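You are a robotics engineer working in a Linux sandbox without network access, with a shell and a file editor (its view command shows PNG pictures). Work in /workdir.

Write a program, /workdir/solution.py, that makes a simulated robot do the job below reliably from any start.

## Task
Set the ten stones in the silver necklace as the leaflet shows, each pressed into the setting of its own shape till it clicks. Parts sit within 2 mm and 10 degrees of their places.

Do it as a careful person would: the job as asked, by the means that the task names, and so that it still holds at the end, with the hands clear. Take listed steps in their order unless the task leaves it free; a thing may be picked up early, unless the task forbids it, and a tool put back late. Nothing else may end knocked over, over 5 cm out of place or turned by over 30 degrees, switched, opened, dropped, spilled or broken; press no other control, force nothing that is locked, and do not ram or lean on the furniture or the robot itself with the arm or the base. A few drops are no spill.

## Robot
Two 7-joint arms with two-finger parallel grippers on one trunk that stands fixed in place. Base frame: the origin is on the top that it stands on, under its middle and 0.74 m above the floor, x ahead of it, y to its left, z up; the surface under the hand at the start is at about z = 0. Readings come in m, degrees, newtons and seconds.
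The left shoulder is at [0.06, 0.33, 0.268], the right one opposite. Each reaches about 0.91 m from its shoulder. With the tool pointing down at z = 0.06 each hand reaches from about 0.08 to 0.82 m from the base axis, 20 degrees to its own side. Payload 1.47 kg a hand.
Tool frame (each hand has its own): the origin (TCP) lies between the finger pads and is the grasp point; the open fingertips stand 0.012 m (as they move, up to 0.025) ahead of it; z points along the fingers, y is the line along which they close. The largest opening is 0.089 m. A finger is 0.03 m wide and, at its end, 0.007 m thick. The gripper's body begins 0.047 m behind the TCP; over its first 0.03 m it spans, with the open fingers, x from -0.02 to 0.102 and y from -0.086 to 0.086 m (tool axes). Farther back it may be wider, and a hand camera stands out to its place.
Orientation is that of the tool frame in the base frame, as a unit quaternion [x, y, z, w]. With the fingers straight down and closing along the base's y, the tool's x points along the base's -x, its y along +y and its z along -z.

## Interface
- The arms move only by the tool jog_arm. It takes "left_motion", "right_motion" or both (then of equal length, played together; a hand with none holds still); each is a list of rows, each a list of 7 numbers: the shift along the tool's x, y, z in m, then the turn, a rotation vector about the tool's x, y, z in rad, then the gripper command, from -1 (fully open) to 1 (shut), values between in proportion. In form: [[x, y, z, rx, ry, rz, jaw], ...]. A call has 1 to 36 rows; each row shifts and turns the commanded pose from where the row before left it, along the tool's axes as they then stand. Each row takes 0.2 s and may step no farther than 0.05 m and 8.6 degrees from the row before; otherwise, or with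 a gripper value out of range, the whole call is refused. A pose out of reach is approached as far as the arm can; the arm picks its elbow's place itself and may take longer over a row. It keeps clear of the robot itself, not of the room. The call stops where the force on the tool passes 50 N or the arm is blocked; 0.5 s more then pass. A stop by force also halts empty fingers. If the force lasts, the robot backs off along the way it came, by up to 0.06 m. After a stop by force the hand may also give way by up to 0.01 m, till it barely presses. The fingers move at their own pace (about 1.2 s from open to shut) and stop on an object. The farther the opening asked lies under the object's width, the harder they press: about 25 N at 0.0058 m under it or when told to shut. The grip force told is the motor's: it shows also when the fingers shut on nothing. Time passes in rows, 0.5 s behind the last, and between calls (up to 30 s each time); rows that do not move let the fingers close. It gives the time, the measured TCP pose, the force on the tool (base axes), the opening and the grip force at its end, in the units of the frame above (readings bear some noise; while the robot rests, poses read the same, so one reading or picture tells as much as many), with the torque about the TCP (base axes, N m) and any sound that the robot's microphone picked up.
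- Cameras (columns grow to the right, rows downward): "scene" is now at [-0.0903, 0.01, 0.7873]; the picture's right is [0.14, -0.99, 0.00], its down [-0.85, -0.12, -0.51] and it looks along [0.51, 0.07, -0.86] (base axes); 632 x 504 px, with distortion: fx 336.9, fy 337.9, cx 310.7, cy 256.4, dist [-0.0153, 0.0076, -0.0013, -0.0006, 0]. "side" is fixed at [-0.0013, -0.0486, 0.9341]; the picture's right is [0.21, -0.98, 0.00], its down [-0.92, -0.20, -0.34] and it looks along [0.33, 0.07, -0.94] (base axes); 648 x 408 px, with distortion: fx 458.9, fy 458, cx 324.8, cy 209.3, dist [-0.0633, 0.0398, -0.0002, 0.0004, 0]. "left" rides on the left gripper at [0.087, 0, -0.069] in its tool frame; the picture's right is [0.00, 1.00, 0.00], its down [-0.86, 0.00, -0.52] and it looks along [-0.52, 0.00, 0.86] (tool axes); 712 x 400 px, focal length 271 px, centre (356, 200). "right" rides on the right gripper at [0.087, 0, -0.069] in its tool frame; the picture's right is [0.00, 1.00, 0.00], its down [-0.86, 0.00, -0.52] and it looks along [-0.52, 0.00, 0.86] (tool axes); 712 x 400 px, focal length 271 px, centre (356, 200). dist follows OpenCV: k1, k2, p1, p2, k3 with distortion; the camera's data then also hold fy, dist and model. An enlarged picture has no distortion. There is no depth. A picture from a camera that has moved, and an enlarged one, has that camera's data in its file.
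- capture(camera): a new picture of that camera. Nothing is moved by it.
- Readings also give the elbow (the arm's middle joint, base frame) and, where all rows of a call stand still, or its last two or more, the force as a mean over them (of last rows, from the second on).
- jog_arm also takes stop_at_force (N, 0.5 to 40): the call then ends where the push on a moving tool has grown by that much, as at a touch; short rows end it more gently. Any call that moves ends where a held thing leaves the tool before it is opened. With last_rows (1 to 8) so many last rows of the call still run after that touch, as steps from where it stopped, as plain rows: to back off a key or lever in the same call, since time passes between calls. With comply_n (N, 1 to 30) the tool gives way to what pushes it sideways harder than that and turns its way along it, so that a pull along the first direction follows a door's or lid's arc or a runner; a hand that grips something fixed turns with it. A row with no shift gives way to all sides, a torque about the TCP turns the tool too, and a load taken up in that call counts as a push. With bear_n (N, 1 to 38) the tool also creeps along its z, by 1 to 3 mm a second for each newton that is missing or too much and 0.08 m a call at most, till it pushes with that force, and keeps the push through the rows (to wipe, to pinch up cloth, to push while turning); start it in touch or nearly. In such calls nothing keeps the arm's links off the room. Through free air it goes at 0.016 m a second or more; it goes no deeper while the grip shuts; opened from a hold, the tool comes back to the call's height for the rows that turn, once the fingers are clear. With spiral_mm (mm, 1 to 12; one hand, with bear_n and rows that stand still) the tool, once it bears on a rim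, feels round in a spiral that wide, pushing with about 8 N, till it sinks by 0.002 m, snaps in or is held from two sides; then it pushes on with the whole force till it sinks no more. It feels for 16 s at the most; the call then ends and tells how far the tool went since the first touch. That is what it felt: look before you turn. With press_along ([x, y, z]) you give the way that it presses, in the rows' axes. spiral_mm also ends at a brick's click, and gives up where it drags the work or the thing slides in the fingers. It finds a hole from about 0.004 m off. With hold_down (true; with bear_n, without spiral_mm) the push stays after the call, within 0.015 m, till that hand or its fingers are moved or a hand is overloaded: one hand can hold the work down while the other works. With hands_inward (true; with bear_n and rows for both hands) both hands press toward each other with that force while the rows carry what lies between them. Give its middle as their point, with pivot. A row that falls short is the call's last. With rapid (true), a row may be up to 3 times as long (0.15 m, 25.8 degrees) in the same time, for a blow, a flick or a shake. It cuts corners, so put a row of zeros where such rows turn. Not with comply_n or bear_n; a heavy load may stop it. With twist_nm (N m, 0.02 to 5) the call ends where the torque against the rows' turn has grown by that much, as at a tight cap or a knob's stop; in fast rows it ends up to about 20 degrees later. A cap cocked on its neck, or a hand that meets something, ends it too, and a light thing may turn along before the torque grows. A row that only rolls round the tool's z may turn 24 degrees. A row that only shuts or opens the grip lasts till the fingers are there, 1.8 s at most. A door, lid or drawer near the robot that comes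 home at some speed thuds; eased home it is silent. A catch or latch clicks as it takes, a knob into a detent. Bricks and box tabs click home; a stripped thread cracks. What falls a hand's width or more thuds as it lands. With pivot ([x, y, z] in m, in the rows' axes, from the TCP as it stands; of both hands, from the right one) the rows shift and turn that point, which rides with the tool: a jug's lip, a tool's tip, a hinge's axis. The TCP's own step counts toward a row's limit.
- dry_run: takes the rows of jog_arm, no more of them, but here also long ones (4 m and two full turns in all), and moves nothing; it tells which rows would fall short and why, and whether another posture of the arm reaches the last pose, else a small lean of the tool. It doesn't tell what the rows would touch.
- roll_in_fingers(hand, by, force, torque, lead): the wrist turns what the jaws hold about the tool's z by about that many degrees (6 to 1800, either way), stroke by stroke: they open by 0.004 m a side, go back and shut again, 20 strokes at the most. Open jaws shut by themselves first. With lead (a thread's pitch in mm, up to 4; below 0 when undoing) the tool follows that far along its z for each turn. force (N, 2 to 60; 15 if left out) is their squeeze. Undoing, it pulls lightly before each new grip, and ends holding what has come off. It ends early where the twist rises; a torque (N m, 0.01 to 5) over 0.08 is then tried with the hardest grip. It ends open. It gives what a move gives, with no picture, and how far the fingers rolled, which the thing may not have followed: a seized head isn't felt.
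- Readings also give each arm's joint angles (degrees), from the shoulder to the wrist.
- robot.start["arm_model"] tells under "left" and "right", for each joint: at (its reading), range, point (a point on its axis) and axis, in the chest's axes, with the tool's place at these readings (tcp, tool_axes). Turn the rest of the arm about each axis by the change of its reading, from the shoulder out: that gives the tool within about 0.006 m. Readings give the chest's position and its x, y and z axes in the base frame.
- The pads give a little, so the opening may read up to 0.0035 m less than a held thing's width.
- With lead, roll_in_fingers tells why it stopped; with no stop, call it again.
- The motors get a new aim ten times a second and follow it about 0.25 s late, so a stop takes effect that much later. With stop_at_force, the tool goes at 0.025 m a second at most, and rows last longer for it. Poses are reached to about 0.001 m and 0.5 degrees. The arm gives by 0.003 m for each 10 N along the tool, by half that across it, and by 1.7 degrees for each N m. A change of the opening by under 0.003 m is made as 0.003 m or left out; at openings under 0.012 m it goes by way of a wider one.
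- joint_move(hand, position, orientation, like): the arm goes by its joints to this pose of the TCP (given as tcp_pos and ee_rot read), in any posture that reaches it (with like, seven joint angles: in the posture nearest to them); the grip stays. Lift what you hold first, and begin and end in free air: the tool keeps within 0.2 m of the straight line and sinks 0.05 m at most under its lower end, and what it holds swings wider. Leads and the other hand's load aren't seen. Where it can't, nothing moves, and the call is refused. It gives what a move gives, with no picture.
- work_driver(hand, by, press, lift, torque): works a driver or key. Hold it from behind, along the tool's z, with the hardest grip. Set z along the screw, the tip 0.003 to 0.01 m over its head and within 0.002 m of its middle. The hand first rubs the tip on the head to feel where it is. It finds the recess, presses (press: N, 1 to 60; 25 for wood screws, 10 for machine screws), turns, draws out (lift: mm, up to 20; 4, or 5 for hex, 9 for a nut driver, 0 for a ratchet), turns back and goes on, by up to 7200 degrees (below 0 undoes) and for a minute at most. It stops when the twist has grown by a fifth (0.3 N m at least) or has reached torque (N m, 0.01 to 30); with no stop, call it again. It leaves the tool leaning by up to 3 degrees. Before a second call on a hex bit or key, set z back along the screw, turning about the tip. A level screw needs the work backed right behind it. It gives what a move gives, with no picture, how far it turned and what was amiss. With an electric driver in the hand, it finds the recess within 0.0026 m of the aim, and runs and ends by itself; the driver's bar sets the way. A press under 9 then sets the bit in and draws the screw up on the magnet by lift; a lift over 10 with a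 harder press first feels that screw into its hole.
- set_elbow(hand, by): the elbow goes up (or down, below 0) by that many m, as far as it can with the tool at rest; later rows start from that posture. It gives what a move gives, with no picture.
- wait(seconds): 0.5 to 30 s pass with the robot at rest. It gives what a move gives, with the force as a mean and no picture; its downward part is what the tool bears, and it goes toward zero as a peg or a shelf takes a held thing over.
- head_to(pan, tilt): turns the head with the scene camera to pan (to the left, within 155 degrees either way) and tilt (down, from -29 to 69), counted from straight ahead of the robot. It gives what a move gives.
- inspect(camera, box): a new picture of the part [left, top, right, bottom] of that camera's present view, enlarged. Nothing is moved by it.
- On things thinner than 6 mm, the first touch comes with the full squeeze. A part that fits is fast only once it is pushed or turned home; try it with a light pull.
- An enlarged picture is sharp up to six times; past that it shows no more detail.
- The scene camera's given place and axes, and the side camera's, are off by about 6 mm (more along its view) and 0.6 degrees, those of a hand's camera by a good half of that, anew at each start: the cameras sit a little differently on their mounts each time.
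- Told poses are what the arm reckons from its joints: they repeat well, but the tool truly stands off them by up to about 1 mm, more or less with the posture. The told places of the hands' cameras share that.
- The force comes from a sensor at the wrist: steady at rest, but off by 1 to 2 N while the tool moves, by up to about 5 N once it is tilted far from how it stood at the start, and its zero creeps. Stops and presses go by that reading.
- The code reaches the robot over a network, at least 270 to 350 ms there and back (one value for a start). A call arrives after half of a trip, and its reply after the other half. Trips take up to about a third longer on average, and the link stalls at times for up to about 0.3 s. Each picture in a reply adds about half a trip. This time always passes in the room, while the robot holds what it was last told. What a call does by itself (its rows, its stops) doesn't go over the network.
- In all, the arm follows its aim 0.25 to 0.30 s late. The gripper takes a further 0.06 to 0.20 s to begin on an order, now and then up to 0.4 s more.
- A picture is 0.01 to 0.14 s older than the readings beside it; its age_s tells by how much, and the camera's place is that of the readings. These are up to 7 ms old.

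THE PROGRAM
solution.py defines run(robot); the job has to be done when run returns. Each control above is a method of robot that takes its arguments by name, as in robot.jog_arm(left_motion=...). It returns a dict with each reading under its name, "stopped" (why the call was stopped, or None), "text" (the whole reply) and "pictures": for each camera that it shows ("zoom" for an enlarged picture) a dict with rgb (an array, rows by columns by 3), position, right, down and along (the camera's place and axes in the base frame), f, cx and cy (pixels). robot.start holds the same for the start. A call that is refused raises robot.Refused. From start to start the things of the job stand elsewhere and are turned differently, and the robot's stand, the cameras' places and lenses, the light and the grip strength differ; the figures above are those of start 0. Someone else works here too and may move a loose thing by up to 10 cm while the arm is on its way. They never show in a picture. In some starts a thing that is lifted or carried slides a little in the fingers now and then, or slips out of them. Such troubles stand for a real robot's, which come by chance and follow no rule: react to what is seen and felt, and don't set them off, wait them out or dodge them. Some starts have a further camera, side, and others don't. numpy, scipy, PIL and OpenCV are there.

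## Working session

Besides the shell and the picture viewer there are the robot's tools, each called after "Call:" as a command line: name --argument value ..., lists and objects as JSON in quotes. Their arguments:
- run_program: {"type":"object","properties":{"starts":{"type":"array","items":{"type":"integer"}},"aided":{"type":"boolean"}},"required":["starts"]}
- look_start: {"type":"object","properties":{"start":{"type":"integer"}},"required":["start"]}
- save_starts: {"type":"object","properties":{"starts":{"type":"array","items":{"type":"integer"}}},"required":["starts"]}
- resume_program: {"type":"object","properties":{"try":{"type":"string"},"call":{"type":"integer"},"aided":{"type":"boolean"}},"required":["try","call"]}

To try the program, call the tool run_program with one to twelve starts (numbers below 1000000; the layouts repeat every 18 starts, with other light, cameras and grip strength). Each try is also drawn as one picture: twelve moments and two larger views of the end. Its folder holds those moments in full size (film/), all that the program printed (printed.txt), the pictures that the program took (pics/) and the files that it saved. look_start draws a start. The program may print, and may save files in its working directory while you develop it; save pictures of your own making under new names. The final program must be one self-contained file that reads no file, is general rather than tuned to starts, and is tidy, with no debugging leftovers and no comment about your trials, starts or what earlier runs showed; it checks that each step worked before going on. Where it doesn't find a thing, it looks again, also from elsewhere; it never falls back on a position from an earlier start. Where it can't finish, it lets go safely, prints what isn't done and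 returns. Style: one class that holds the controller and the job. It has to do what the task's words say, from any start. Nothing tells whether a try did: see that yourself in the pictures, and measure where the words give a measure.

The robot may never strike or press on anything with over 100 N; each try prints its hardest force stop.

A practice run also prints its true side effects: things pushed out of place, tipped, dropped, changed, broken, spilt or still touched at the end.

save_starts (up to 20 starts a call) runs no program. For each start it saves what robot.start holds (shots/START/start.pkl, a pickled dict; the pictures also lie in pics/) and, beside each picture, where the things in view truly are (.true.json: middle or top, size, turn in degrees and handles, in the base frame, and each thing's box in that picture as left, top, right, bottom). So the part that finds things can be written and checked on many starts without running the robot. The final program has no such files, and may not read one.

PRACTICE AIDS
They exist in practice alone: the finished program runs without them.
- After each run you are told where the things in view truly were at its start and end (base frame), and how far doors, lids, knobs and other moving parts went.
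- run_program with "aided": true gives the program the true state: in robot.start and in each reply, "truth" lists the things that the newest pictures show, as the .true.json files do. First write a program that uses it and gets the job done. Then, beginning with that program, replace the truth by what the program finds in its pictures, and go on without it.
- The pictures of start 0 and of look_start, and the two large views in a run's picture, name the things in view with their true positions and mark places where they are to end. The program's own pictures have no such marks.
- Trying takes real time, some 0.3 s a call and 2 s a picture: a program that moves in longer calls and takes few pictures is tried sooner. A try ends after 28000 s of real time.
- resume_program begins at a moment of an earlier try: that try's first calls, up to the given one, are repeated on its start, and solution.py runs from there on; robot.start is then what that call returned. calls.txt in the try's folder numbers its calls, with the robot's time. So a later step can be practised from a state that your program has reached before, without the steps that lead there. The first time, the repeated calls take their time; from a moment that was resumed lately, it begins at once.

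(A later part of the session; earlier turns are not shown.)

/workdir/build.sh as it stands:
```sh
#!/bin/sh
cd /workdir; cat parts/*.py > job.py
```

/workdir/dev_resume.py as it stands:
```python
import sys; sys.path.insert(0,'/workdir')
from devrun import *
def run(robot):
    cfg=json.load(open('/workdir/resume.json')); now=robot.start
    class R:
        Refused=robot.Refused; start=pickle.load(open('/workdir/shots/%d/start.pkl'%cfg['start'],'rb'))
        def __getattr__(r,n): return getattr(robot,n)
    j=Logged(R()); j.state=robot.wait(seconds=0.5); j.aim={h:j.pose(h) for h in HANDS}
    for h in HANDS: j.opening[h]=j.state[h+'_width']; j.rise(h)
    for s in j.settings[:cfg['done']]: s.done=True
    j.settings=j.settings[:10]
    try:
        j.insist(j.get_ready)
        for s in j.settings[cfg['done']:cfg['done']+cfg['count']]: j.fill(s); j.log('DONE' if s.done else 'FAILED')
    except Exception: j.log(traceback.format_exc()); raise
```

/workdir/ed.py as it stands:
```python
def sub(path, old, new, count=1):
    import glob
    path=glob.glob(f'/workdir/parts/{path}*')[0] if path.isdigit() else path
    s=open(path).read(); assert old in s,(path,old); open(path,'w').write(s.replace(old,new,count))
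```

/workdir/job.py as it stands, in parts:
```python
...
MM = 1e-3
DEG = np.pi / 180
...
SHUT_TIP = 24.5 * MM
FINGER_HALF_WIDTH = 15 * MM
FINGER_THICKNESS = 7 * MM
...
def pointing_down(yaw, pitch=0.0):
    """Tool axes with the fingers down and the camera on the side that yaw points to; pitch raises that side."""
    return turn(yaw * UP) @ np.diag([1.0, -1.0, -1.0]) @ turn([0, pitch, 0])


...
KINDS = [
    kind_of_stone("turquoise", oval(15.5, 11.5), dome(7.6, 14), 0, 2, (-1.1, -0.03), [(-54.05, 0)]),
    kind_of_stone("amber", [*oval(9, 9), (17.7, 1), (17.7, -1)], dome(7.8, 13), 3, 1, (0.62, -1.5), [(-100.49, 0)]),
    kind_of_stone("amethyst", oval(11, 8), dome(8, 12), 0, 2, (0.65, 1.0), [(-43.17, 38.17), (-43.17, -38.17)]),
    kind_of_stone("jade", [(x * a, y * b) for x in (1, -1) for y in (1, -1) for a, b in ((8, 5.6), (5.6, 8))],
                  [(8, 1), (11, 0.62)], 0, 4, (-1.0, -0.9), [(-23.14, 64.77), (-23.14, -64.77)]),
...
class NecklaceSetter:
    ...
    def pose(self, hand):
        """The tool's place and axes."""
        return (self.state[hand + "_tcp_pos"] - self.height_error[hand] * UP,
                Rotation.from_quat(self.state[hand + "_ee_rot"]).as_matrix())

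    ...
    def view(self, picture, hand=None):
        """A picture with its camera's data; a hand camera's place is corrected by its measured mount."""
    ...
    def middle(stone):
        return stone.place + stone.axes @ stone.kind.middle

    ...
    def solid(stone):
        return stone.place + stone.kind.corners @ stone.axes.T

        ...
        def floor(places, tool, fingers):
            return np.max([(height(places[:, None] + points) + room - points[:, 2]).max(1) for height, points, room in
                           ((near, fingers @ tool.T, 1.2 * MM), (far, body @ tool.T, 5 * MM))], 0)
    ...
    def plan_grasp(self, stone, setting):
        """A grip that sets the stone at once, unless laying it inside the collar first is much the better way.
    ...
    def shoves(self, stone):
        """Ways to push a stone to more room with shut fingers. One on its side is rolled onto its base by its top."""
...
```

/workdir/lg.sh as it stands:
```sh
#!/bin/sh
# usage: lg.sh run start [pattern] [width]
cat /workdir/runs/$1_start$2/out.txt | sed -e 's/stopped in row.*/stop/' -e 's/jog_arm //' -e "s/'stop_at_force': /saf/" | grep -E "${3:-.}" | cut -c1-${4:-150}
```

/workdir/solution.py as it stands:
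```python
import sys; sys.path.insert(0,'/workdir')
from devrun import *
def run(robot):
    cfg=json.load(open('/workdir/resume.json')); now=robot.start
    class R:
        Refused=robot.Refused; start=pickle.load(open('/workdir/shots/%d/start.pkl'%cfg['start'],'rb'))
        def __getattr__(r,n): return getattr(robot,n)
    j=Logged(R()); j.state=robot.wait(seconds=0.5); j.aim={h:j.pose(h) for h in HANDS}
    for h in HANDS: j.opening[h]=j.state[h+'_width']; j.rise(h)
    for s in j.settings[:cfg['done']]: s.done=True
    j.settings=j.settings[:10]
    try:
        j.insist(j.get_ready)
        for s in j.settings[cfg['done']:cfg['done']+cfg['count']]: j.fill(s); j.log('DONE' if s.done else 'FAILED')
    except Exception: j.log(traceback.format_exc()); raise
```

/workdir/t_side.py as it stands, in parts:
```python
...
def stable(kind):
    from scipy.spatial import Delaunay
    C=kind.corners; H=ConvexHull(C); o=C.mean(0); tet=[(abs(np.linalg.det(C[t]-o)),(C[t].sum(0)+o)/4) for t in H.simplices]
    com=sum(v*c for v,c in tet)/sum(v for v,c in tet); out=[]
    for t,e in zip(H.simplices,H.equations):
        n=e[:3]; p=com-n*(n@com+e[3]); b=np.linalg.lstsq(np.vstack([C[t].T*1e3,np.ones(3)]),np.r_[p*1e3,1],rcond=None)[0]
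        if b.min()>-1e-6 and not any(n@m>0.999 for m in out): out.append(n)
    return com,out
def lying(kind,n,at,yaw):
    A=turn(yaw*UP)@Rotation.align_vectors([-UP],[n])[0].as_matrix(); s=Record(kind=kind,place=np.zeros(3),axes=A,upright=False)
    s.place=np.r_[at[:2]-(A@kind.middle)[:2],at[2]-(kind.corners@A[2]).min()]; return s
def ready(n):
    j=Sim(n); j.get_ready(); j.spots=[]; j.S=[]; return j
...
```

```bash
cd /workdir; ./lg.sh 038 2016 'SHOVE|shoved|pose' 150; ./lg.sh 034 2017 'carnel|SETBACK|pick' 170 | tail -32; ls shots | tr '\n' ' ' | cut -c1-400
```

```text
68 506s pose left amber [388.8  14.   28.8] tilt 90 yaw 31 sup 0.81 patch 11.6 lead 31.9 TRUE d[ 0. -1.  0.] tilt 90 yaw 120.0
68 506s SHOVE amber [388.9  21.7  27. ] tilt 90
74 521s   shoved to [397.7   6.4  27. ]
83 534s pose left amber [393.4   6.6  20.3] tilt 2 yaw 57 sup 0.94 patch 6.7 lead 9.9 TRUE d[-1. -0. -1.] tilt 0 yaw 57.0
230 384s pick right cost 5.1 pitch 20 w 19.4 play 0.2 x 2.9 depth 2.1 RELEASE -10
252 425s pick right cost 2.8 pitch 0 w 19.2 play 0.1 x 0.0 depth 2.3 
284 475s pick left cost 3.7 pitch 0 w 16.0 play -0.0 x 0.0 depth 2.3 
327 544s pick right cost 3.3 pitch 0 w 15.6 play -0.0 x 0.0 depth 2.8 
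365 604s pick left cost 6.5 pitch 0 w 15.6 play -0.0 x 8.0 depth 2.8 
389 642s == work carnelian [35.3 87.2  0. ]
403 663s pose right carnelian [357.2 102.4  11.4] tilt 146 yaw -92 sup 0.80 patch 23.4 lead 9.0 TRUE d[ 0. -2. -0.] tilt 142 yaw 29.0
403 663s SETBACK the carnelian cannot be gripped work_on/plan_grasp
403 663s == work carnelian [35.3 87.2  0. ]
412 679s pose right carnelian [357.4 103.2   3. ] tilt 26 yaw -77 sup 0.69 patch 18.8 lead 2.3 TRUE d[ 0. -2. -2.] tilt 142 yaw 29.0
414 684s pose right carnelian [356.5 107.2   2.4] tilt 22 yaw -70 sup 0.66 patch 15.6 lead 1.8 TRUE d[-0. -1. -2.] tilt 142 yaw 29.0
414 684s SETBACK the carnelian cannot be gripped work_on/plan_grasp
414 684s == work carnelian [35.3 87.2  0. ]
423 702s pose right carnelian [356.8 106.4   2.6] tilt 22 yaw -123 sup 0.64 patch 23.3 lead 1.1 TRUE d[-0. -0. -2.] tilt 142 yaw 29.0
425 706s pose right carnelian [356.5 106.1   2.7] tilt 21 yaw 35 sup 0.63 patch 21.1 lead 1.2 TRUE d[-0. -0. -2.] tilt 142 yaw 29.0
425 706s SETBACK the carnelian cannot be gripped work_on/plan_grasp
425 706s == work carnelian [35.3 87.2  0. ]
435 725s pose right carnelian [357.3 103.2   3.2] tilt 28 yaw 120 sup 0.69 patch 19.1 lead 3.7 TRUE d[ 0. -2. -2.] tilt 142 yaw 29.0
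437 729s pose right carnelian [356.3 107.3   2.6] tilt 24 yaw -83 sup 0.66 patch 16.0 lead 1.5 TRUE d[ 0. -1. -2.] tilt 142 yaw 29.0
437 729s SETBACK the carnelian cannot be gripped work_on/plan_grasp
450 754s == work carnelian [35.3 87.2  0. ]
460 773s pose right carnelian [357.6 102.3  11.7] tilt 149 yaw -117 sup 0.76 patch 13.3 lead 6.7 TRUE d[-0. -1. -1.] tilt 142 yaw 29.0
460 773s pick right cost 23.3 pitch 0 w 14.0 play -0.0 x -10.0 depth 5.4 RELEASE 60
476 809s == work carnelian [35.3 87.2  0. ]
485 822s pose right carnelian [341.9 -22.2  26.9] tilt 90 yaw -133 sup 0.85 patch 4.8 lead 9.0 TRUE d[-0. -1.  0.] tilt 90 yaw -60.0
485 822s pick right cost 10.3 pitch 0 w 14.0 play 0.0 x -8.0 depth 5.7 RELEASE 60
500 852s == work carnelian [35.3 87.2  0. ]
509 866s pose right carnelian [362.6 -56.9  20. ] tilt 1 yaw 149 sup 0.99 patch 4.8 lead 11.5 TRUE d[ 0. -2. -0.] tilt 0 yaw -34.0
509 866s pick left cost 2.8 pitch 0 w 14.0 play 0.0 x 0.0 depth 2.8 
537 912s == work carnelian [ 35.3 -87.2   0. ]
546 926s pose left carnelian [ 335.1 -224.9    8. ] tilt 0 yaw -67 sup 0.93 patch 1.8 lead 11.2 TRUE d[ 1. -0. -0.] tilt 0 yaw 10.0
546 926s pick left cost 1.9 pitch 0 w 14.0 play 0.0 x 0.0 depth 2.8 
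0 1 10 1000 1001 1002 1003 1004 1005 1006 1007 1008 1009 1010 1011 1012 1013 1014 1015 1016 1017 1018 1019 1020 1021 1022 1023 1024 1025 1026 1027 1028 1029 1030 1031 1032 1033 1034 1035 1036 1037 1038 1039 1040 1041 1042 1043 1044 1045 1046 1047 1048 1049 1050 1051 1052 1053 1054 1055 1056 1057 1058 1059 1060 1061 1062 1063 1064 1065 1066 1067 1068 1069 1070 1071 1072 1073 1074 1075 1076 1077 107
```

Call:
save_starts --starts '[2017]'

```text
shots/2017: start.pkl, pics/000_scene.true.json, pics/000_right.true.json, pics/000_left.true.json, pics/000_side.true.json
```

```bash
cd /workdir; echo '{"start":2017,"done":8,"count":1}' > resume.json
```

```text
(no output)
```

Call:
resume_program --try "034_start2017" --call 389 --aided true

```text
start 2017: the program ran to its end; ended at 925 s after 159 calls; force stops 0; side effects: none; picture: runs/040_start2017/film.png
truly, at the start (base frame, m): large oval turquoise middle [0.293, 0.268, 0.007], turned -102.0 degrees; amber drop middle [0.303, -0.243, 0.014], turned -16.0 degrees; oval amethyst middle [0.263, -0.31, 0.014], turned -95.0 degrees; oval amethyst middle [0.237, 0.249, 0.014], turned 89.0 degrees; square jade middle [0.306, 0.124, 0.01], turned 43.0 degrees; square jade middle [0.336, -0.285, 0.014], turned -90.0 degrees; six-sided lapis middle [0.281, -0.18, 0.006], turned -147.0 degrees; six-sided lapis middle [0.197, 0.15, 0.014], turned 43.0 degrees; round carnelian middle [0.357, 0.104, 0.006], turned -61.0 degrees; round carnelian middle [0.336, -0.225, 0.014], turned -80.0 degrees; necklace leaflet middle [0.569, -0.027, 0.133], turned -88.0 degrees; grey stone pad middle [0.28, -0.255, 0.004], turned -90.0 degrees; silver necklace middle [0.31, -0.03, 0.013], turned -90.0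 degrees; cream stone pad middle [0.273, 0.192, 0.004], turned -88.0 degrees
truly, at the end (base frame, m): large oval turquoise middle [0.256, -0.03, 0.028], turned -90.0 degrees; amber drop middle [0.214, -0.03, 0.028], turned -90.0 degrees; oval amethyst middle [0.267, -0.068, 0.028], turned -90.0 degrees; oval amethyst middle [0.267, 0.008, 0.028], turned 92.0 degrees; square jade middle [0.287, 0.035, 0.027], turned 90.0 degrees; square jade middle [0.287, -0.095, 0.027], turned -180.0 degrees; six-sided lapis middle [0.314, -0.111, 0.028], turned 150.0 degrees; six-sided lapis middle [0.314, 0.051, 0.028], turned 30.0 degrees; round carnelian middle [0.345, 0.057, 0.028], turned -4.0 degrees; round carnelian middle [0.336, -0.225, 0.014], turned -80.0 degrees; silver necklace middle [0.31, -0.03, 0.013], turned -90.0 degrees; cream stone pad middle [0.273, 0.192, 0.004], turned -88.0 degrees; necklace leaflet middle [0.569, -0.027, 0.133], turned -88.0 degrees; grey stone pad middle [0.28, -0.255, 0.004], turned -90.0 degrees
```

```bash
cd /workdir; ./lg.sh 040 2017 . 170 | sed -n 14,70p
```

```text
47 724s ready namespace(middle=array([ 0.3098, -0.0295]), yaw=np.float64(-0.0032844174399863603), half=array([0.1225, 0.125 ]), top=0.02, rise=np.float64(-3.0305552495502
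47 724s == work carnelian [35.3 87.2  0. ]
59 744s pose right carnelian [357.5 100.8   5.7] tilt 61 yaw 118 sup 0.58 patch 25.8 lead 2.2 TRUE d[ 1. -2. -3.] tilt 142 yaw 29.0
61 748s pose right carnelian [356.3 106.3   2.7] tilt 23 yaw -132 sup 0.64 patch 23.5 lead 0.6 TRUE d[-0. -0. -2.] tilt 142 yaw 29.0
61 748s pick right cost 6.4 pitch 0 w 15.0 play 1.0 x -10.0 depth 6.9 RELEASE 0
65 761s   refit [ 0.5 -0.1  0. ] spin -0.2 sup 0.65 patch 6.5 TRUE d[-0. -1. -2.] tilt 142 yaw 29.0
68 767s   width 14.0 held [-8.2 -0.6 24.2]
72 776s   let go [339.4 -26.4  22.4] tilt 23 yaw -145.3 off [ 72.7 -35.1  -2.4] w 14.0
74 779s == work carnelian [35.3 87.2  0. ]
81 788s pose right carnelian [339.5 -31.3  31.3] tilt 145 yaw -105 sup 0.93 patch 3.9 lead 20.2 TRUE d[-0. -1. -0.] tilt 142 yaw 11.0
81 788s pick right cost 20.1 pitch -20 w 14.0 play -0.0 x -0.4 depth 1.0 RELEASE 30
84 799s   refit [ 0.7 -0.3 -0.3] spin 0.6 sup 0.92 patch 0.9 TRUE d[ 0. -2. -0.] tilt 142 yaw 11.0
87 805s   width 14.0 held [-5.6  0.  20.8]
92 812s     {saf3} z 50.0 [0.3, 0.1, 0.2] stop
93 816s   let go [344.  -33.6  28.8] tilt 96 yaw -88.5 off [30.4 77.4  4. ] w 14.0
95 819s == work carnelian [35.3 87.2  0. ]
104 831s pose right carnelian [343.9 -33.6  26.9] tilt 89 yaw 78 sup 0.89 patch 4.3 lead 9.5 TRUE d[ 1. -2. -0.] tilt 90 yaw 132.0
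104 831s pick right cost 9.5 pitch 0 w 14.0 play -0.0 x -10.0 depth 5.8 RELEASE 60
107 841s   refit [ 0.  -0.1 -0. ] spin -0.1 sup 0.91 patch 5.7 TRUE d[ 1. -2. -0.] tilt 90 yaw 132.0
110 847s   width 14.0 held [-15.7  -0.   19.7]
117 858s     {saf3} z 47.2 [0.7, 0.2, 0.6] stop
118 862s   let go [339.9 -32.7  23.4] tilt 28 yaw 102.8 off [73.4 34.9 -1.4] w 14.0
120 866s == work carnelian [35.3 87.2  0. ]
134 887s pose left carnelian [340.5 -34.7  20. ] tilt 0 yaw -149 sup 0.99 patch 2.3 lead 10.7 TRUE d[ 0. -0.  0.] tilt 0 yaw 176.0
134 887s pick left cost 2.0 pitch 0 w 14.0 play 0.0 x 0.0 depth 2.8 
138 894s   refit [-0.1  0.3 -0. ] spin -0.1 sup 0.92 patch 4.7 TRUE d[ 1.  0. -0.] tilt 0 yaw 176.0
141 899s   width 14.0 held [-0.1  0.  28.3]
145 905s   necklace [309.  -29.4] rise -0.9 yaw -0.21 73
146 905s   slide [-0.1 -0.   0. ]
150 912s   let go [344.8  56.9  22.6] tilt 0 yaw 120.0 off [ 0.2 -0.7 -1.3] w 14.0
153 916s   refit [-0.1 -0.1 -0. ] spin 0.3 sup 0.96 patch 10.1 TRUE d[0. 0. 0.] tilt 0 yaw 84.0
156 919s     {saf3} z 58.7 [-1.1, 0.2, 1.4] stop
157 921s     {'bear_n': 27} z 57.1 [-4.9, 4.5, 27.1] heard: snap
158 925s DONE
```

```bash
cd /workdir; python - <<'EOF'
s=open('dev_resume.py').read()
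s=s.replace("    try:\n","""    left=[cfg.get('shoves',0)]; plan=j.plan_grasp
    def pg(a,b):
        left[0]-=1
        return None if left[0]>=0 else plan(a,b)
    j.plan_grasp=pg
    try:
""",1)
open('dev_resume.py','w').write(s)
EOF
cp dev_resume.py solution.py; echo '{"start":2017,"done":8,"count":1,"shoves":3}' > resume.json
```

```text
(no output)
```

Call:
resume_program --try "034_start2017" --call 389 --aided true

```text
start 2017: the program ran to its end; ended at 980 s after 189 calls; force stops 0; side effects: none; picture: runs/041_start2017/film.png
truly, at the start (base frame, m): large oval turquoise middle [0.293, 0.268, 0.007], turned -102.0 degrees; amber drop middle [0.303, -0.243, 0.014], turned -16.0 degrees; oval amethyst middle [0.263, -0.31, 0.014], turned -95.0 degrees; oval amethyst middle [0.237, 0.249, 0.014], turned 89.0 degrees; square jade middle [0.306, 0.124, 0.01], turned 43.0 degrees; square jade middle [0.336, -0.285, 0.014], turned -90.0 degrees; six-sided lapis middle [0.281, -0.18, 0.006], turned -147.0 degrees; six-sided lapis middle [0.197, 0.15, 0.014], turned 43.0 degrees; round carnelian middle [0.357, 0.104, 0.006], turned -61.0 degrees; round carnelian middle [0.336, -0.225, 0.014], turned -80.0 degrees; necklace leaflet middle [0.569, -0.027, 0.133], turned -88.0 degrees; grey stone pad middle [0.28, -0.255, 0.004], turned -90.0 degrees; silver necklace middle [0.31, -0.03, 0.013], turned -90.0 degrees; cream stone pad middle [0.273, 0.192, 0.004], turned -88.0 degrees
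truly, at the end (base frame, m): large oval turquoise middle [0.256, -0.03, 0.028], turned -90.0 degrees; amber drop middle [0.214, -0.03, 0.028], turned -90.0 degrees; oval amethyst middle [0.267, -0.068, 0.028], turned -90.0 degrees; oval amethyst middle [0.267, 0.008, 0.028], turned 92.0 degrees; square jade middle [0.287, 0.035, 0.027], turned 90.0 degrees; square jade middle [0.287, -0.095, 0.027], turned -180.0 degrees; six-sided lapis middle [0.314, -0.111, 0.028], turned 150.0 degrees; six-sided lapis middle [0.314, 0.051, 0.028], turned 30.0 degrees; round carnelian middle [0.345, 0.057, 0.028], turned 131.0 degrees; round carnelian middle [0.336, -0.225, 0.014], turned -80.0 degrees; silver necklace middle [0.31, -0.03, 0.013], turned -90.0 degrees; cream stone pad middle [0.273, 0.192, 0.004], turned -88.0 degrees; necklace leaflet middle [0.569, -0.027, 0.133], turned -88.0 degrees; grey stone pad middle [0.28, -0.255, 0.004], turned -90.0 degrees
Setback: the carnelian can be neither gripped nor pushed
Setback: the carnelian can be neither gripped nor pushed
Setback: the carnelian can be neither gripped nor pushed
```

```bash
cd /workdir; cat > e_roll3.py <<'EOF'
from ed import sub
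sub('50','''            for side, reach in zip((0, 90, 180, 270), (FINGER_HALF_WIDTH, FINGER_THICKNESS) * 2):
                tool = pointing_down(heading + side * DEG)
                behind = middle + way * (((solid - middle) @ way).min() - reach - 4 * MM)
                start = solid[solid[:, 2] > top - MM].mean(0) if on_side else behind
                start[2] = max(floor(start + steps, tool, fingers).max(), wanted)
                if start[2] - SHUT_TIP < top - 2.5 * MM:
                    found.append(Record(pose=(start, tool), way=way, cost=cost + (start[2] - wanted + reach / 4) / MM))
''','''            behind = middle + way * (((solid - middle) @ way).min() - FINGER_THICKNESS - 4 * MM)
            for side, aside in product((90, 270), np.arange(-12, 13, 4)):
                tool = pointing_down(heading + side * DEG)
                start = (solid[solid[:, 2] > top - MM].mean(0) if on_side else behind) + aside * MM * tool[:, 0]
                start[2] = max(floor(start + steps, tool, fingers).max(), wanted)
                if start[2] - SHUT_TIP < top - 2.5 * MM:
                    found.append(Record(pose=(start, tool), way=way,
                                        cost=cost + (start[2] - wanted) / MM + abs(aside) / 4))
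''')
sub('00','''import heapq
''','''import heapq
from itertools import product
''')
EOF
python e_roll3.py; ./build.sh; grep -n "product" job.py; cat > t_shove.py <<'EOF'
from t_side import *
import time
j=ready(1); k=KINDS[5]; print(j.necklace.middle,j.pads)
com,N=stable(k); n=min(N,key=lambda n:abs(np.degrees(np.arccos(-n[2]))-142))
for at in ([0.357,0.104,0],[0.357,0.103,0],[0.30,0.112,0],[0.18,0,0],[0.30,-0.163,0],[0.245,-0.06,0.021]):
    s=lying(k,n,np.array(at),0.3); t=time.time(); S=j.shoves(s); S.sort(key=lambda x:x.cost)
    print(at,len(S),'%.1fs'%(time.time()-t),[(np.round(x.way[:2],2).tolist(),np.round((x.pose[0]-j.middle(s))/MM,0).tolist(),round(float(x.cost),1)) for x in S[:2]], j.plan_grasp(s,j.settings[8]) is None)
EOF
export OMP_NUM_THREADS=1 OPENBLAS_NUM_THREADS=1; python t_shove.py
```

```text
7:from itertools import product
789:        """The products of the slopes of a picture's log colours, summed over its channels."""
809:        xx, xy, yy = (map_coordinates(product, lines, order=1) for product in view.gradients)
1166:            for side, aside in product((90, 270), np.arange(-12, 13, 4)):
[ 0.31 -0.03] {'right': namespace(middle=array([ 0.28 , -0.255]), yaw=np.float64(0.0), half=array([0.0875, 0.0625]), top=0.008, rise=0.0), 'left': namespace(middle=array([0.273, 0.192]), yaw=np.float64(0.03490658503988659), half=array([0.0875, 0.0625]), top=0.008, rise=0.0)}
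[0.357, 0.104, 0] 8 0.1s [([1.0, 0.0], [-17.0, 8.0, 20.0], 7.0), ([1.0, 0.0], [-17.0, 8.0, 20.0], 7.0)] False
[0.357, 0.103, 0] 4 0.1s [([1.0, 0.0], [-17.0, 12.0, 24.0], 12.1), ([1.0, 0.0], [-17.0, 12.0, 24.0], 12.1)] False
[0.3, 0.112, 0] 44 0.1s [([1.0, 0.0], [-17.0, 0.0, 20.0], 5.0), ([1.0, 0.0], [-17.0, 0.0, 20.0], 5.0)] False
[0.18, 0, 0] 4 0.1s [([0.0, 1.0], [-12.0, -18.0, 20.0], 8.0), ([0.0, 1.0], [-12.0, -18.0, 20.0], 8.0)] False
[0.3, -0.163, 0] 4 0.1s [([1.0, 0.0], [-17.0, -12.0, 20.0], 8.0), ([1.0, 0.0], [-17.0, -12.0, 20.0], 8.0)] False
[0.245, -0.06, 0.021] 336 0.1s [([-0.97, -0.26], [19.0, 5.0, 23.0], 2.2), ([-0.87, -0.5], [17.0, 10.0, 23.0], 2.2)] False
```

```bash
cd /workdir; python - <<'EOF'
from ed import sub
sub('40','(map_coordinates(product, lines, order=1) for product in view.gradients)','(map_coordinates(part, lines, order=1) for part in view.gradients)')
EOF
./build.sh
```

```text
(no output)
```

Call:
resume_program --try "034_start2017" --call 389 --aided true

```text
start 2017: the program ran to its end; ended at 997 s after 196 calls; force stops 0; side effects: none; picture: runs/042_start2017/film.png
truly, at the start (base frame, m): large oval turquoise middle [0.293, 0.268, 0.007], turned -102.0 degrees; amber drop middle [0.303, -0.243, 0.014], turned -16.0 degrees; oval amethyst middle [0.263, -0.31, 0.014], turned -95.0 degrees; oval amethyst middle [0.237, 0.249, 0.014], turned 89.0 degrees; square jade middle [0.306, 0.124, 0.01], turned 43.0 degrees; square jade middle [0.336, -0.285, 0.014], turned -90.0 degrees; six-sided lapis middle [0.281, -0.18, 0.006], turned -147.0 degrees; six-sided lapis middle [0.197, 0.15, 0.014], turned 43.0 degrees; round carnelian middle [0.357, 0.104, 0.006], turned -61.0 degrees; round carnelian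 middle [0.336, -0.225, 0.014], turned -80.0 degrees; necklace leaflet middle [0.569, -0.027, 0.133], turned -88.0 degrees; grey stone pad middle [0.28, -0.255, 0.004], turned -90.0 degrees; silver necklace middle [0.31, -0.03, 0.013], turned -90.0 degrees; cream stone pad middle [0.273, 0.192, 0.004], turned -88.0 degrees
truly, at the end (base frame, m): large oval turquoise middle [0.256, -0.03, 0.028], turned -90.0 degrees; amber drop middle [0.214, -0.03, 0.028], turned -90.0 degrees; oval amethyst middle [0.267, -0.068, 0.028], turned -90.0 degrees; oval amethyst middle [0.267, 0.008, 0.028], turned 92.0 degrees; square jade middle [0.287, 0.035, 0.027], turned 90.0 degrees; square jade middle [0.287, -0.095, 0.027], turned -180.0 degrees; six-sided lapis middle [0.314, -0.111, 0.028], turned 150.0 degrees; six-sided lapis middle [0.314, 0.051, 0.028], turned 30.0 degrees; round carnelian middle [0.345, 0.057, 0.028], turned -127.0 degrees; round carnelian middle [0.336, -0.225, 0.014], turned -80.0 degrees; silver necklace middle [0.31, -0.03, 0.013], turned -90.0 degrees; cream stone pad middle [0.273, 0.192, 0.004], turned -88.0 degrees; necklace leaflet middle [0.569, -0.027, 0.133], turned -88.0 degrees; grey stone pad middle [0.28, -0.255, 0.004], turned -90.0 degrees
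Setback: the views of the carnelian do not agree
```

```bash
cd /workdir; ./lg.sh 042 2017 . 170 | sed -n 14,70p
```

```text
47 724s ready namespace(middle=array([ 0.3099, -0.0295]), yaw=np.float64(-0.0035146086278539553), half=array([0.1225, 0.125 ]), top=0.02, rise=np.float64(-2.9876068173008
47 724s == work carnelian [35.3 87.2  0. ]
59 742s pose right carnelian [357.6 100.6   6. ] tilt 63 yaw 157 sup 0.57 patch 25.5 lead 2.2 TRUE d[ 1. -2. -3.] tilt 142 yaw 29.0
61 746s pose right carnelian [357.2 101.8   4.3] tilt 42 yaw 101 sup 0.56 patch 22.6 lead 1.1 TRUE d[ 1. -2. -3.] tilt 142 yaw 29.0
61 746s SETBACK the views of the carnelian do not agree work_on/examine
61 746s == work carnelian [35.3 87.2  0. ]
63 751s scan right [289.9 170.5   0. ] 2
71 763s pose right carnelian [357.2 102.7   3.4] tilt 29 yaw 121 sup 0.69 patch 16.6 lead 1.5 TRUE d[ 0. -2. -3.] tilt 142 yaw 29.0
73 767s pose right carnelian [360.8 105.3   6. ] tilt 67 yaw -116 sup 0.67 patch 14.0 lead 0.6 TRUE d[ 2. -1. -2.] tilt 142 yaw 29.0
73 767s SHOVE carnelian [355.3 105.    8.3] tilt 67
78 783s   shoved to [373.2 105.    8.3]
78 783s == work carnelian [35.3 87.2  0. ]
86 795s pose right carnelian [380.6 102.4  11.6] tilt 147 yaw 47 sup 0.78 patch 23.6 lead 6.6 TRUE d[ 1. -1. -1.] tilt 142 yaw -13.0
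86 795s SHOVE carnelian [380.4 105.6   6.6] tilt 147
92 810s   shoved to [398.3 105.6   6.6]
92 810s == work carnelian [35.3 87.2  0. ]
100 822s pose right carnelian [405.8 102.4  11.7] tilt 148 yaw -160 sup 0.77 patch 20.1 lead 6.3 TRUE d[ 1. -2. -1.] tilt 142 yaw -39.0
100 822s SHOVE carnelian [405.3 105.5   6.6] tilt 148
105 836s   shoved to [423.7 105.5   6.6]
105 836s == work carnelian [35.3 87.2  0. ]
113 848s pose right carnelian [430.8 101.9  11.3] tilt 140 yaw -60 sup 0.81 patch 2.4 lead 9.3 TRUE d[ 1. -2. -1.] tilt 142 yaw -73.0
113 848s pick left cost 24.1 pitch 0 w 14.0 play -0.0 x -12.0 depth 5.6 RELEASE 50
120 865s   refit [-0.7 -0.3 -0. ] spin -0.6 sup 0.84 patch 2.2 TRUE d[ 1. -1. -1.] tilt 142 yaw -73.0
123 872s   width 14.0 held [-16.3  -0.   15.6]
130 884s     {saf3} z 50.5 [0.6, 0.0, -1.4] stop
131 887s   let go [337.4 -23.6  28.2] tilt 90 yaw -148.7 off [ 50.5 -58.9   3.4] w 14.0
133 890s == work carnelian [35.3 87.2  0. ]
143 904s pose left carnelian [336.9 -24.4  26.8] tilt 89 yaw 19 sup 0.88 patch 5.8 lead 18.0 TRUE d[0. 1. 0.] tilt 90 yaw 121.0
143 904s pick right cost 11.1 pitch 60 w 14.0 play 0.0 x -9.2 depth 3.9 RELEASE -10
152 928s   refit [-0.1 -0.  -0.2] spin 0.6 sup 0.87 patch 1.7 TRUE d[0. 1. 0.] tilt 90 yaw 121.0
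155 934s   width 14.0 held [-6.4 -0.  27. ]
161 946s   let go [340.9 -27.7  22.4] tilt 19 yaw -116.5 off [ 74.1 -36.5  -2.4] w 14.0
163 949s == work carnelian [35.3 87.2  0. ]
172 960s pose right carnelian [340.9 -27.   20.2] tilt 1 yaw -77 sup 0.98 patch 1.8 lead 10.1 TRUE d[ 0. -1. -0.] tilt 0 yaw 52.0
172 960s pick right cost 2.2 pitch 0 w 14.0 play 0.0 x 0.0 depth 2.8 
175 967s   refit [-0.1 -0.1 -0. ] spin 0.0 sup 0.91 patch 6.5 TRUE d[ 0. -1. -0.] tilt 0 yaw 52.0
178 972s   width 14.0 held [ 0.6 -0.  28.6]
182 978s   necklace [309.5 -28.4] rise -0.4 yaw 0.01 69
183 978s   slide [-0.8  0.   0. ]
187 985s   let go [345.1  58.9  22.9] tilt 0 yaw -165.3 off [ 0.4  0.1 -1.5] w 14.0
190 988s   refit [ 1.   0.2 -0. ] spin 0.1 sup 0.95 patch 10.2 TRUE d[ 0. -1.  0.] tilt 0 yaw -36.0
193 992s     {saf3} z 59.4 [0.7, 0.0, 0.1] stop
194 993s     {'bear_n': 27} z 57.7 [-3.7, -5.8, 27.5] heard: snap
195 997s DONE
```

```bash
cd /workdir; export OMP_NUM_THREADS=1 OPENBLAS_NUM_THREADS=1; sed -n 1,200p ksim.py | tail -25; (timeout 560 python ksim.py 0 0 1 2 3 4 5 6 7 8 > v/k0.txt 2>&1 &) ; timeout 560 python ksim.py 0 9 10 11 12 13 14 15 16 17 > v/k1.txt 2>&1; sleep 5; cut -c1-200 v/k0.txt v/k1.txt
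```

```text
        return super().steer(h,place,tool,force)
    def let_go(s,h,gap):
        st=super().let_go(h,gap); s.grip=0
        if gap>5*MM:
            t=s.tilt(st.axes); want=0 if t<45*DEG else 90*DEG if t<108*DEG else np.pi
            if t>1e-3: st=s.shifted(st,np.r_[0,0,0,unit(np.cross(UP,st.axes[:,2]))*(want-t)])
            drop=s.solid(st)[:,2].min()-BOARD_TOP; st.place=st.place-drop*UP; s.S.append(st)
            if drop>9*MM: s.log('DROP %.0f'%(drop/MM))
        return st
    def attempt(s,step,*a):
        try: step(*a)
        except Setback as e:
            import traceback; s.log('SETBACK',a and a[0].kind.name[:4] if step.__name__=='work_on' else '',str(e)[4:30],'/'.join(f.name for f in traceback.extract_tb(e.__traceback__)[2:-1])); return False
        return True
def work(a):
    import io,contextlib,itertools
    s=Sim(*a); t0=time.time()
    with contextlib.redirect_stdout(io.StringIO()) as o: s.run()
    L=[k+('' if (c:=len(list(g)))==1 else f' x{c}') for k,g in itertools.groupby(s.lines)]
    return f'{a} {s.robot.n} calls {time.time()-t0:.0f}s {o.getvalue().strip()[:40]} | '+'; '.join(L)[:420]
if __name__=='__main__':
    import multiprocessing as mp, job
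    job.ATTEMPTS=6
    seed=int(sys.argv[1])
    for o in mp.Pool(2).imap(work,[(n,seed) for n in [int(a) for a in sys.argv[2:]] or range(18)]): print(o)
(9, 0) 363 calls 85s All ten stones are set. | relay turq t23 r c4 p10>-10 play0.0; relay amet t179 r c25 p50>-30 play1.5; relay amet t90 l c11 p-10>60 play1.5
(10, 0) 342 calls 71s All ten stones are set. | relay carn t142 l c20 p50>0 play0.0; relay carn t90 l c9 p60>-10 play-0.0
(11, 0) 339 calls 65s All ten stones are set. | relay amet t37 l c5 p20>-10 play0.5; relay lapi t0 r c5 p0>0 play0.0
(12, 0) 365 calls 81s All ten stones are set. | relay ambe t20 l c2 p20>0 play0.0; relay amet t0 r c5 p0>0 play2.2; relay lapi t0 l c5 p-20>-20 play0.0
(13, 0) 335 calls 81s All ten stones are set. | relay amet t34 r c6 p-30>0 play1.6; relay lapi t35 l c8 p-30>0 play0.9; relay carn t90 l c9 p50>-20 play0.0
(14, 0) 368 calls 84s All ten stones are set. | relay amet t43 r c8 p0>-30 play1.4; relay carn t0 r c6 p0>0 play0.0; relay carn t90 l c11 p0>60 play0.0
(15, 0) 374 calls 85s All ten stones are set. | relay lapi t0 r c5 p0>0 play2.0; relay carn t179 r c24 p50>-30 play0.0; relay carn t90 l c10 p-10>60 play0.0
(16, 0) 398 calls 103s All ten stones are set. | relay ambe t34 r c9 p-30>0 play3.0; relay ambe t0 r c2 p0>0 play0.0; relay amet t40 r c10 p-30>10 play1.9; relay lapi t91 r c24 p-30>0 play-0.0; relay 
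(17, 0) 328 calls 55s All ten stones are set. | relay amet t0 l c5 p-20>-20 play0.1; relay lapi t89 r c12 p0>60 play1.2
```

```bash
cd /workdir; export OMP_NUM_THREADS=1 OPENBLAS_NUM_THREADS=1; pkill -f ksim.py; timeout 570 python ksim.py 0 0 1 2 3 4 5 6 7 8 2>&1 | cut -c1-230
```

```text
(0, 0) 335 calls 27s All ten stones are set. | relay ambe t0 l c6 p0>0 play0.8; relay carn t90 l c10 p0>60 play0.0
(1, 0) 384 calls 42s All ten stones are set. | relay turq t0 r c4 p0>0 play2.0; relay jade t39 r c5 p20>-10 play0.3; relay carn t146 r c24 p0>60 play0.5; relay carn t90 r c10 p-10>60 play0.0
(2, 0) 384 calls 42s All ten stones are set. | relay amet t177 l c29 p-20>60 play1.1; relay amet t90 r c10 p-10>60 play1.1; relay lapi t179 r c22 p60>-20 play-0.0; relay lapi t90 l c8 p-20>50 play-0.0
(3, 0) 306 calls 24s All ten stones are set. | relay turq t35 r c5 p30>0 play1.0
(4, 0) 356 calls 38s All ten stones are set. | relay amet t48 r c6 p20>-20 play0.9; relay lapi t0 r c3 p0>0 play-0.0; relay carn t0 r c5 p10>10 play0.0
(5, 0) 387 calls 40s All ten stones are set. | relay amet t0 r c3 p0>0 play0.7; relay lapi t0 r c5 p-20>-20 play0.0; relay carn t89 l c22 p-30>-30 play0.0; relay carn t90 r c10 p-10>60 play0.0
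(6, 0) 368 calls 45s All ten stones are set. | relay turq t24 r c5 p20>0 play0.3; relay amet t0 r c4 p0>0 play1.5; relay lapi t47 l c8 p30>-10 play1.6; relay carn t0 r c4 p-20>-20 play0.0
(7, 0) 310 calls 25s All ten stones are set. | relay carn t0 r c3 p-10>-10 play0.0
(8, 0) 422 calls 44s All ten stones are set. | relay amet t31 r c5 p0>-20 play0.2; relay amet t0 l c6 p-20>-20 play0.1; relay lapi t179 r c37 p-20>60 play2.0; DROP 14; relay lapi t90 l c12 p50>-20 play2.0; relay carn t90 r c10 p0>
```

```bash
cd /workdir; cp dev_solution.py solution.py; cat solution.py; cp job.py job_v4.py
```

```text
import sys; sys.path.insert(0,'/workdir')
from devrun import run
```

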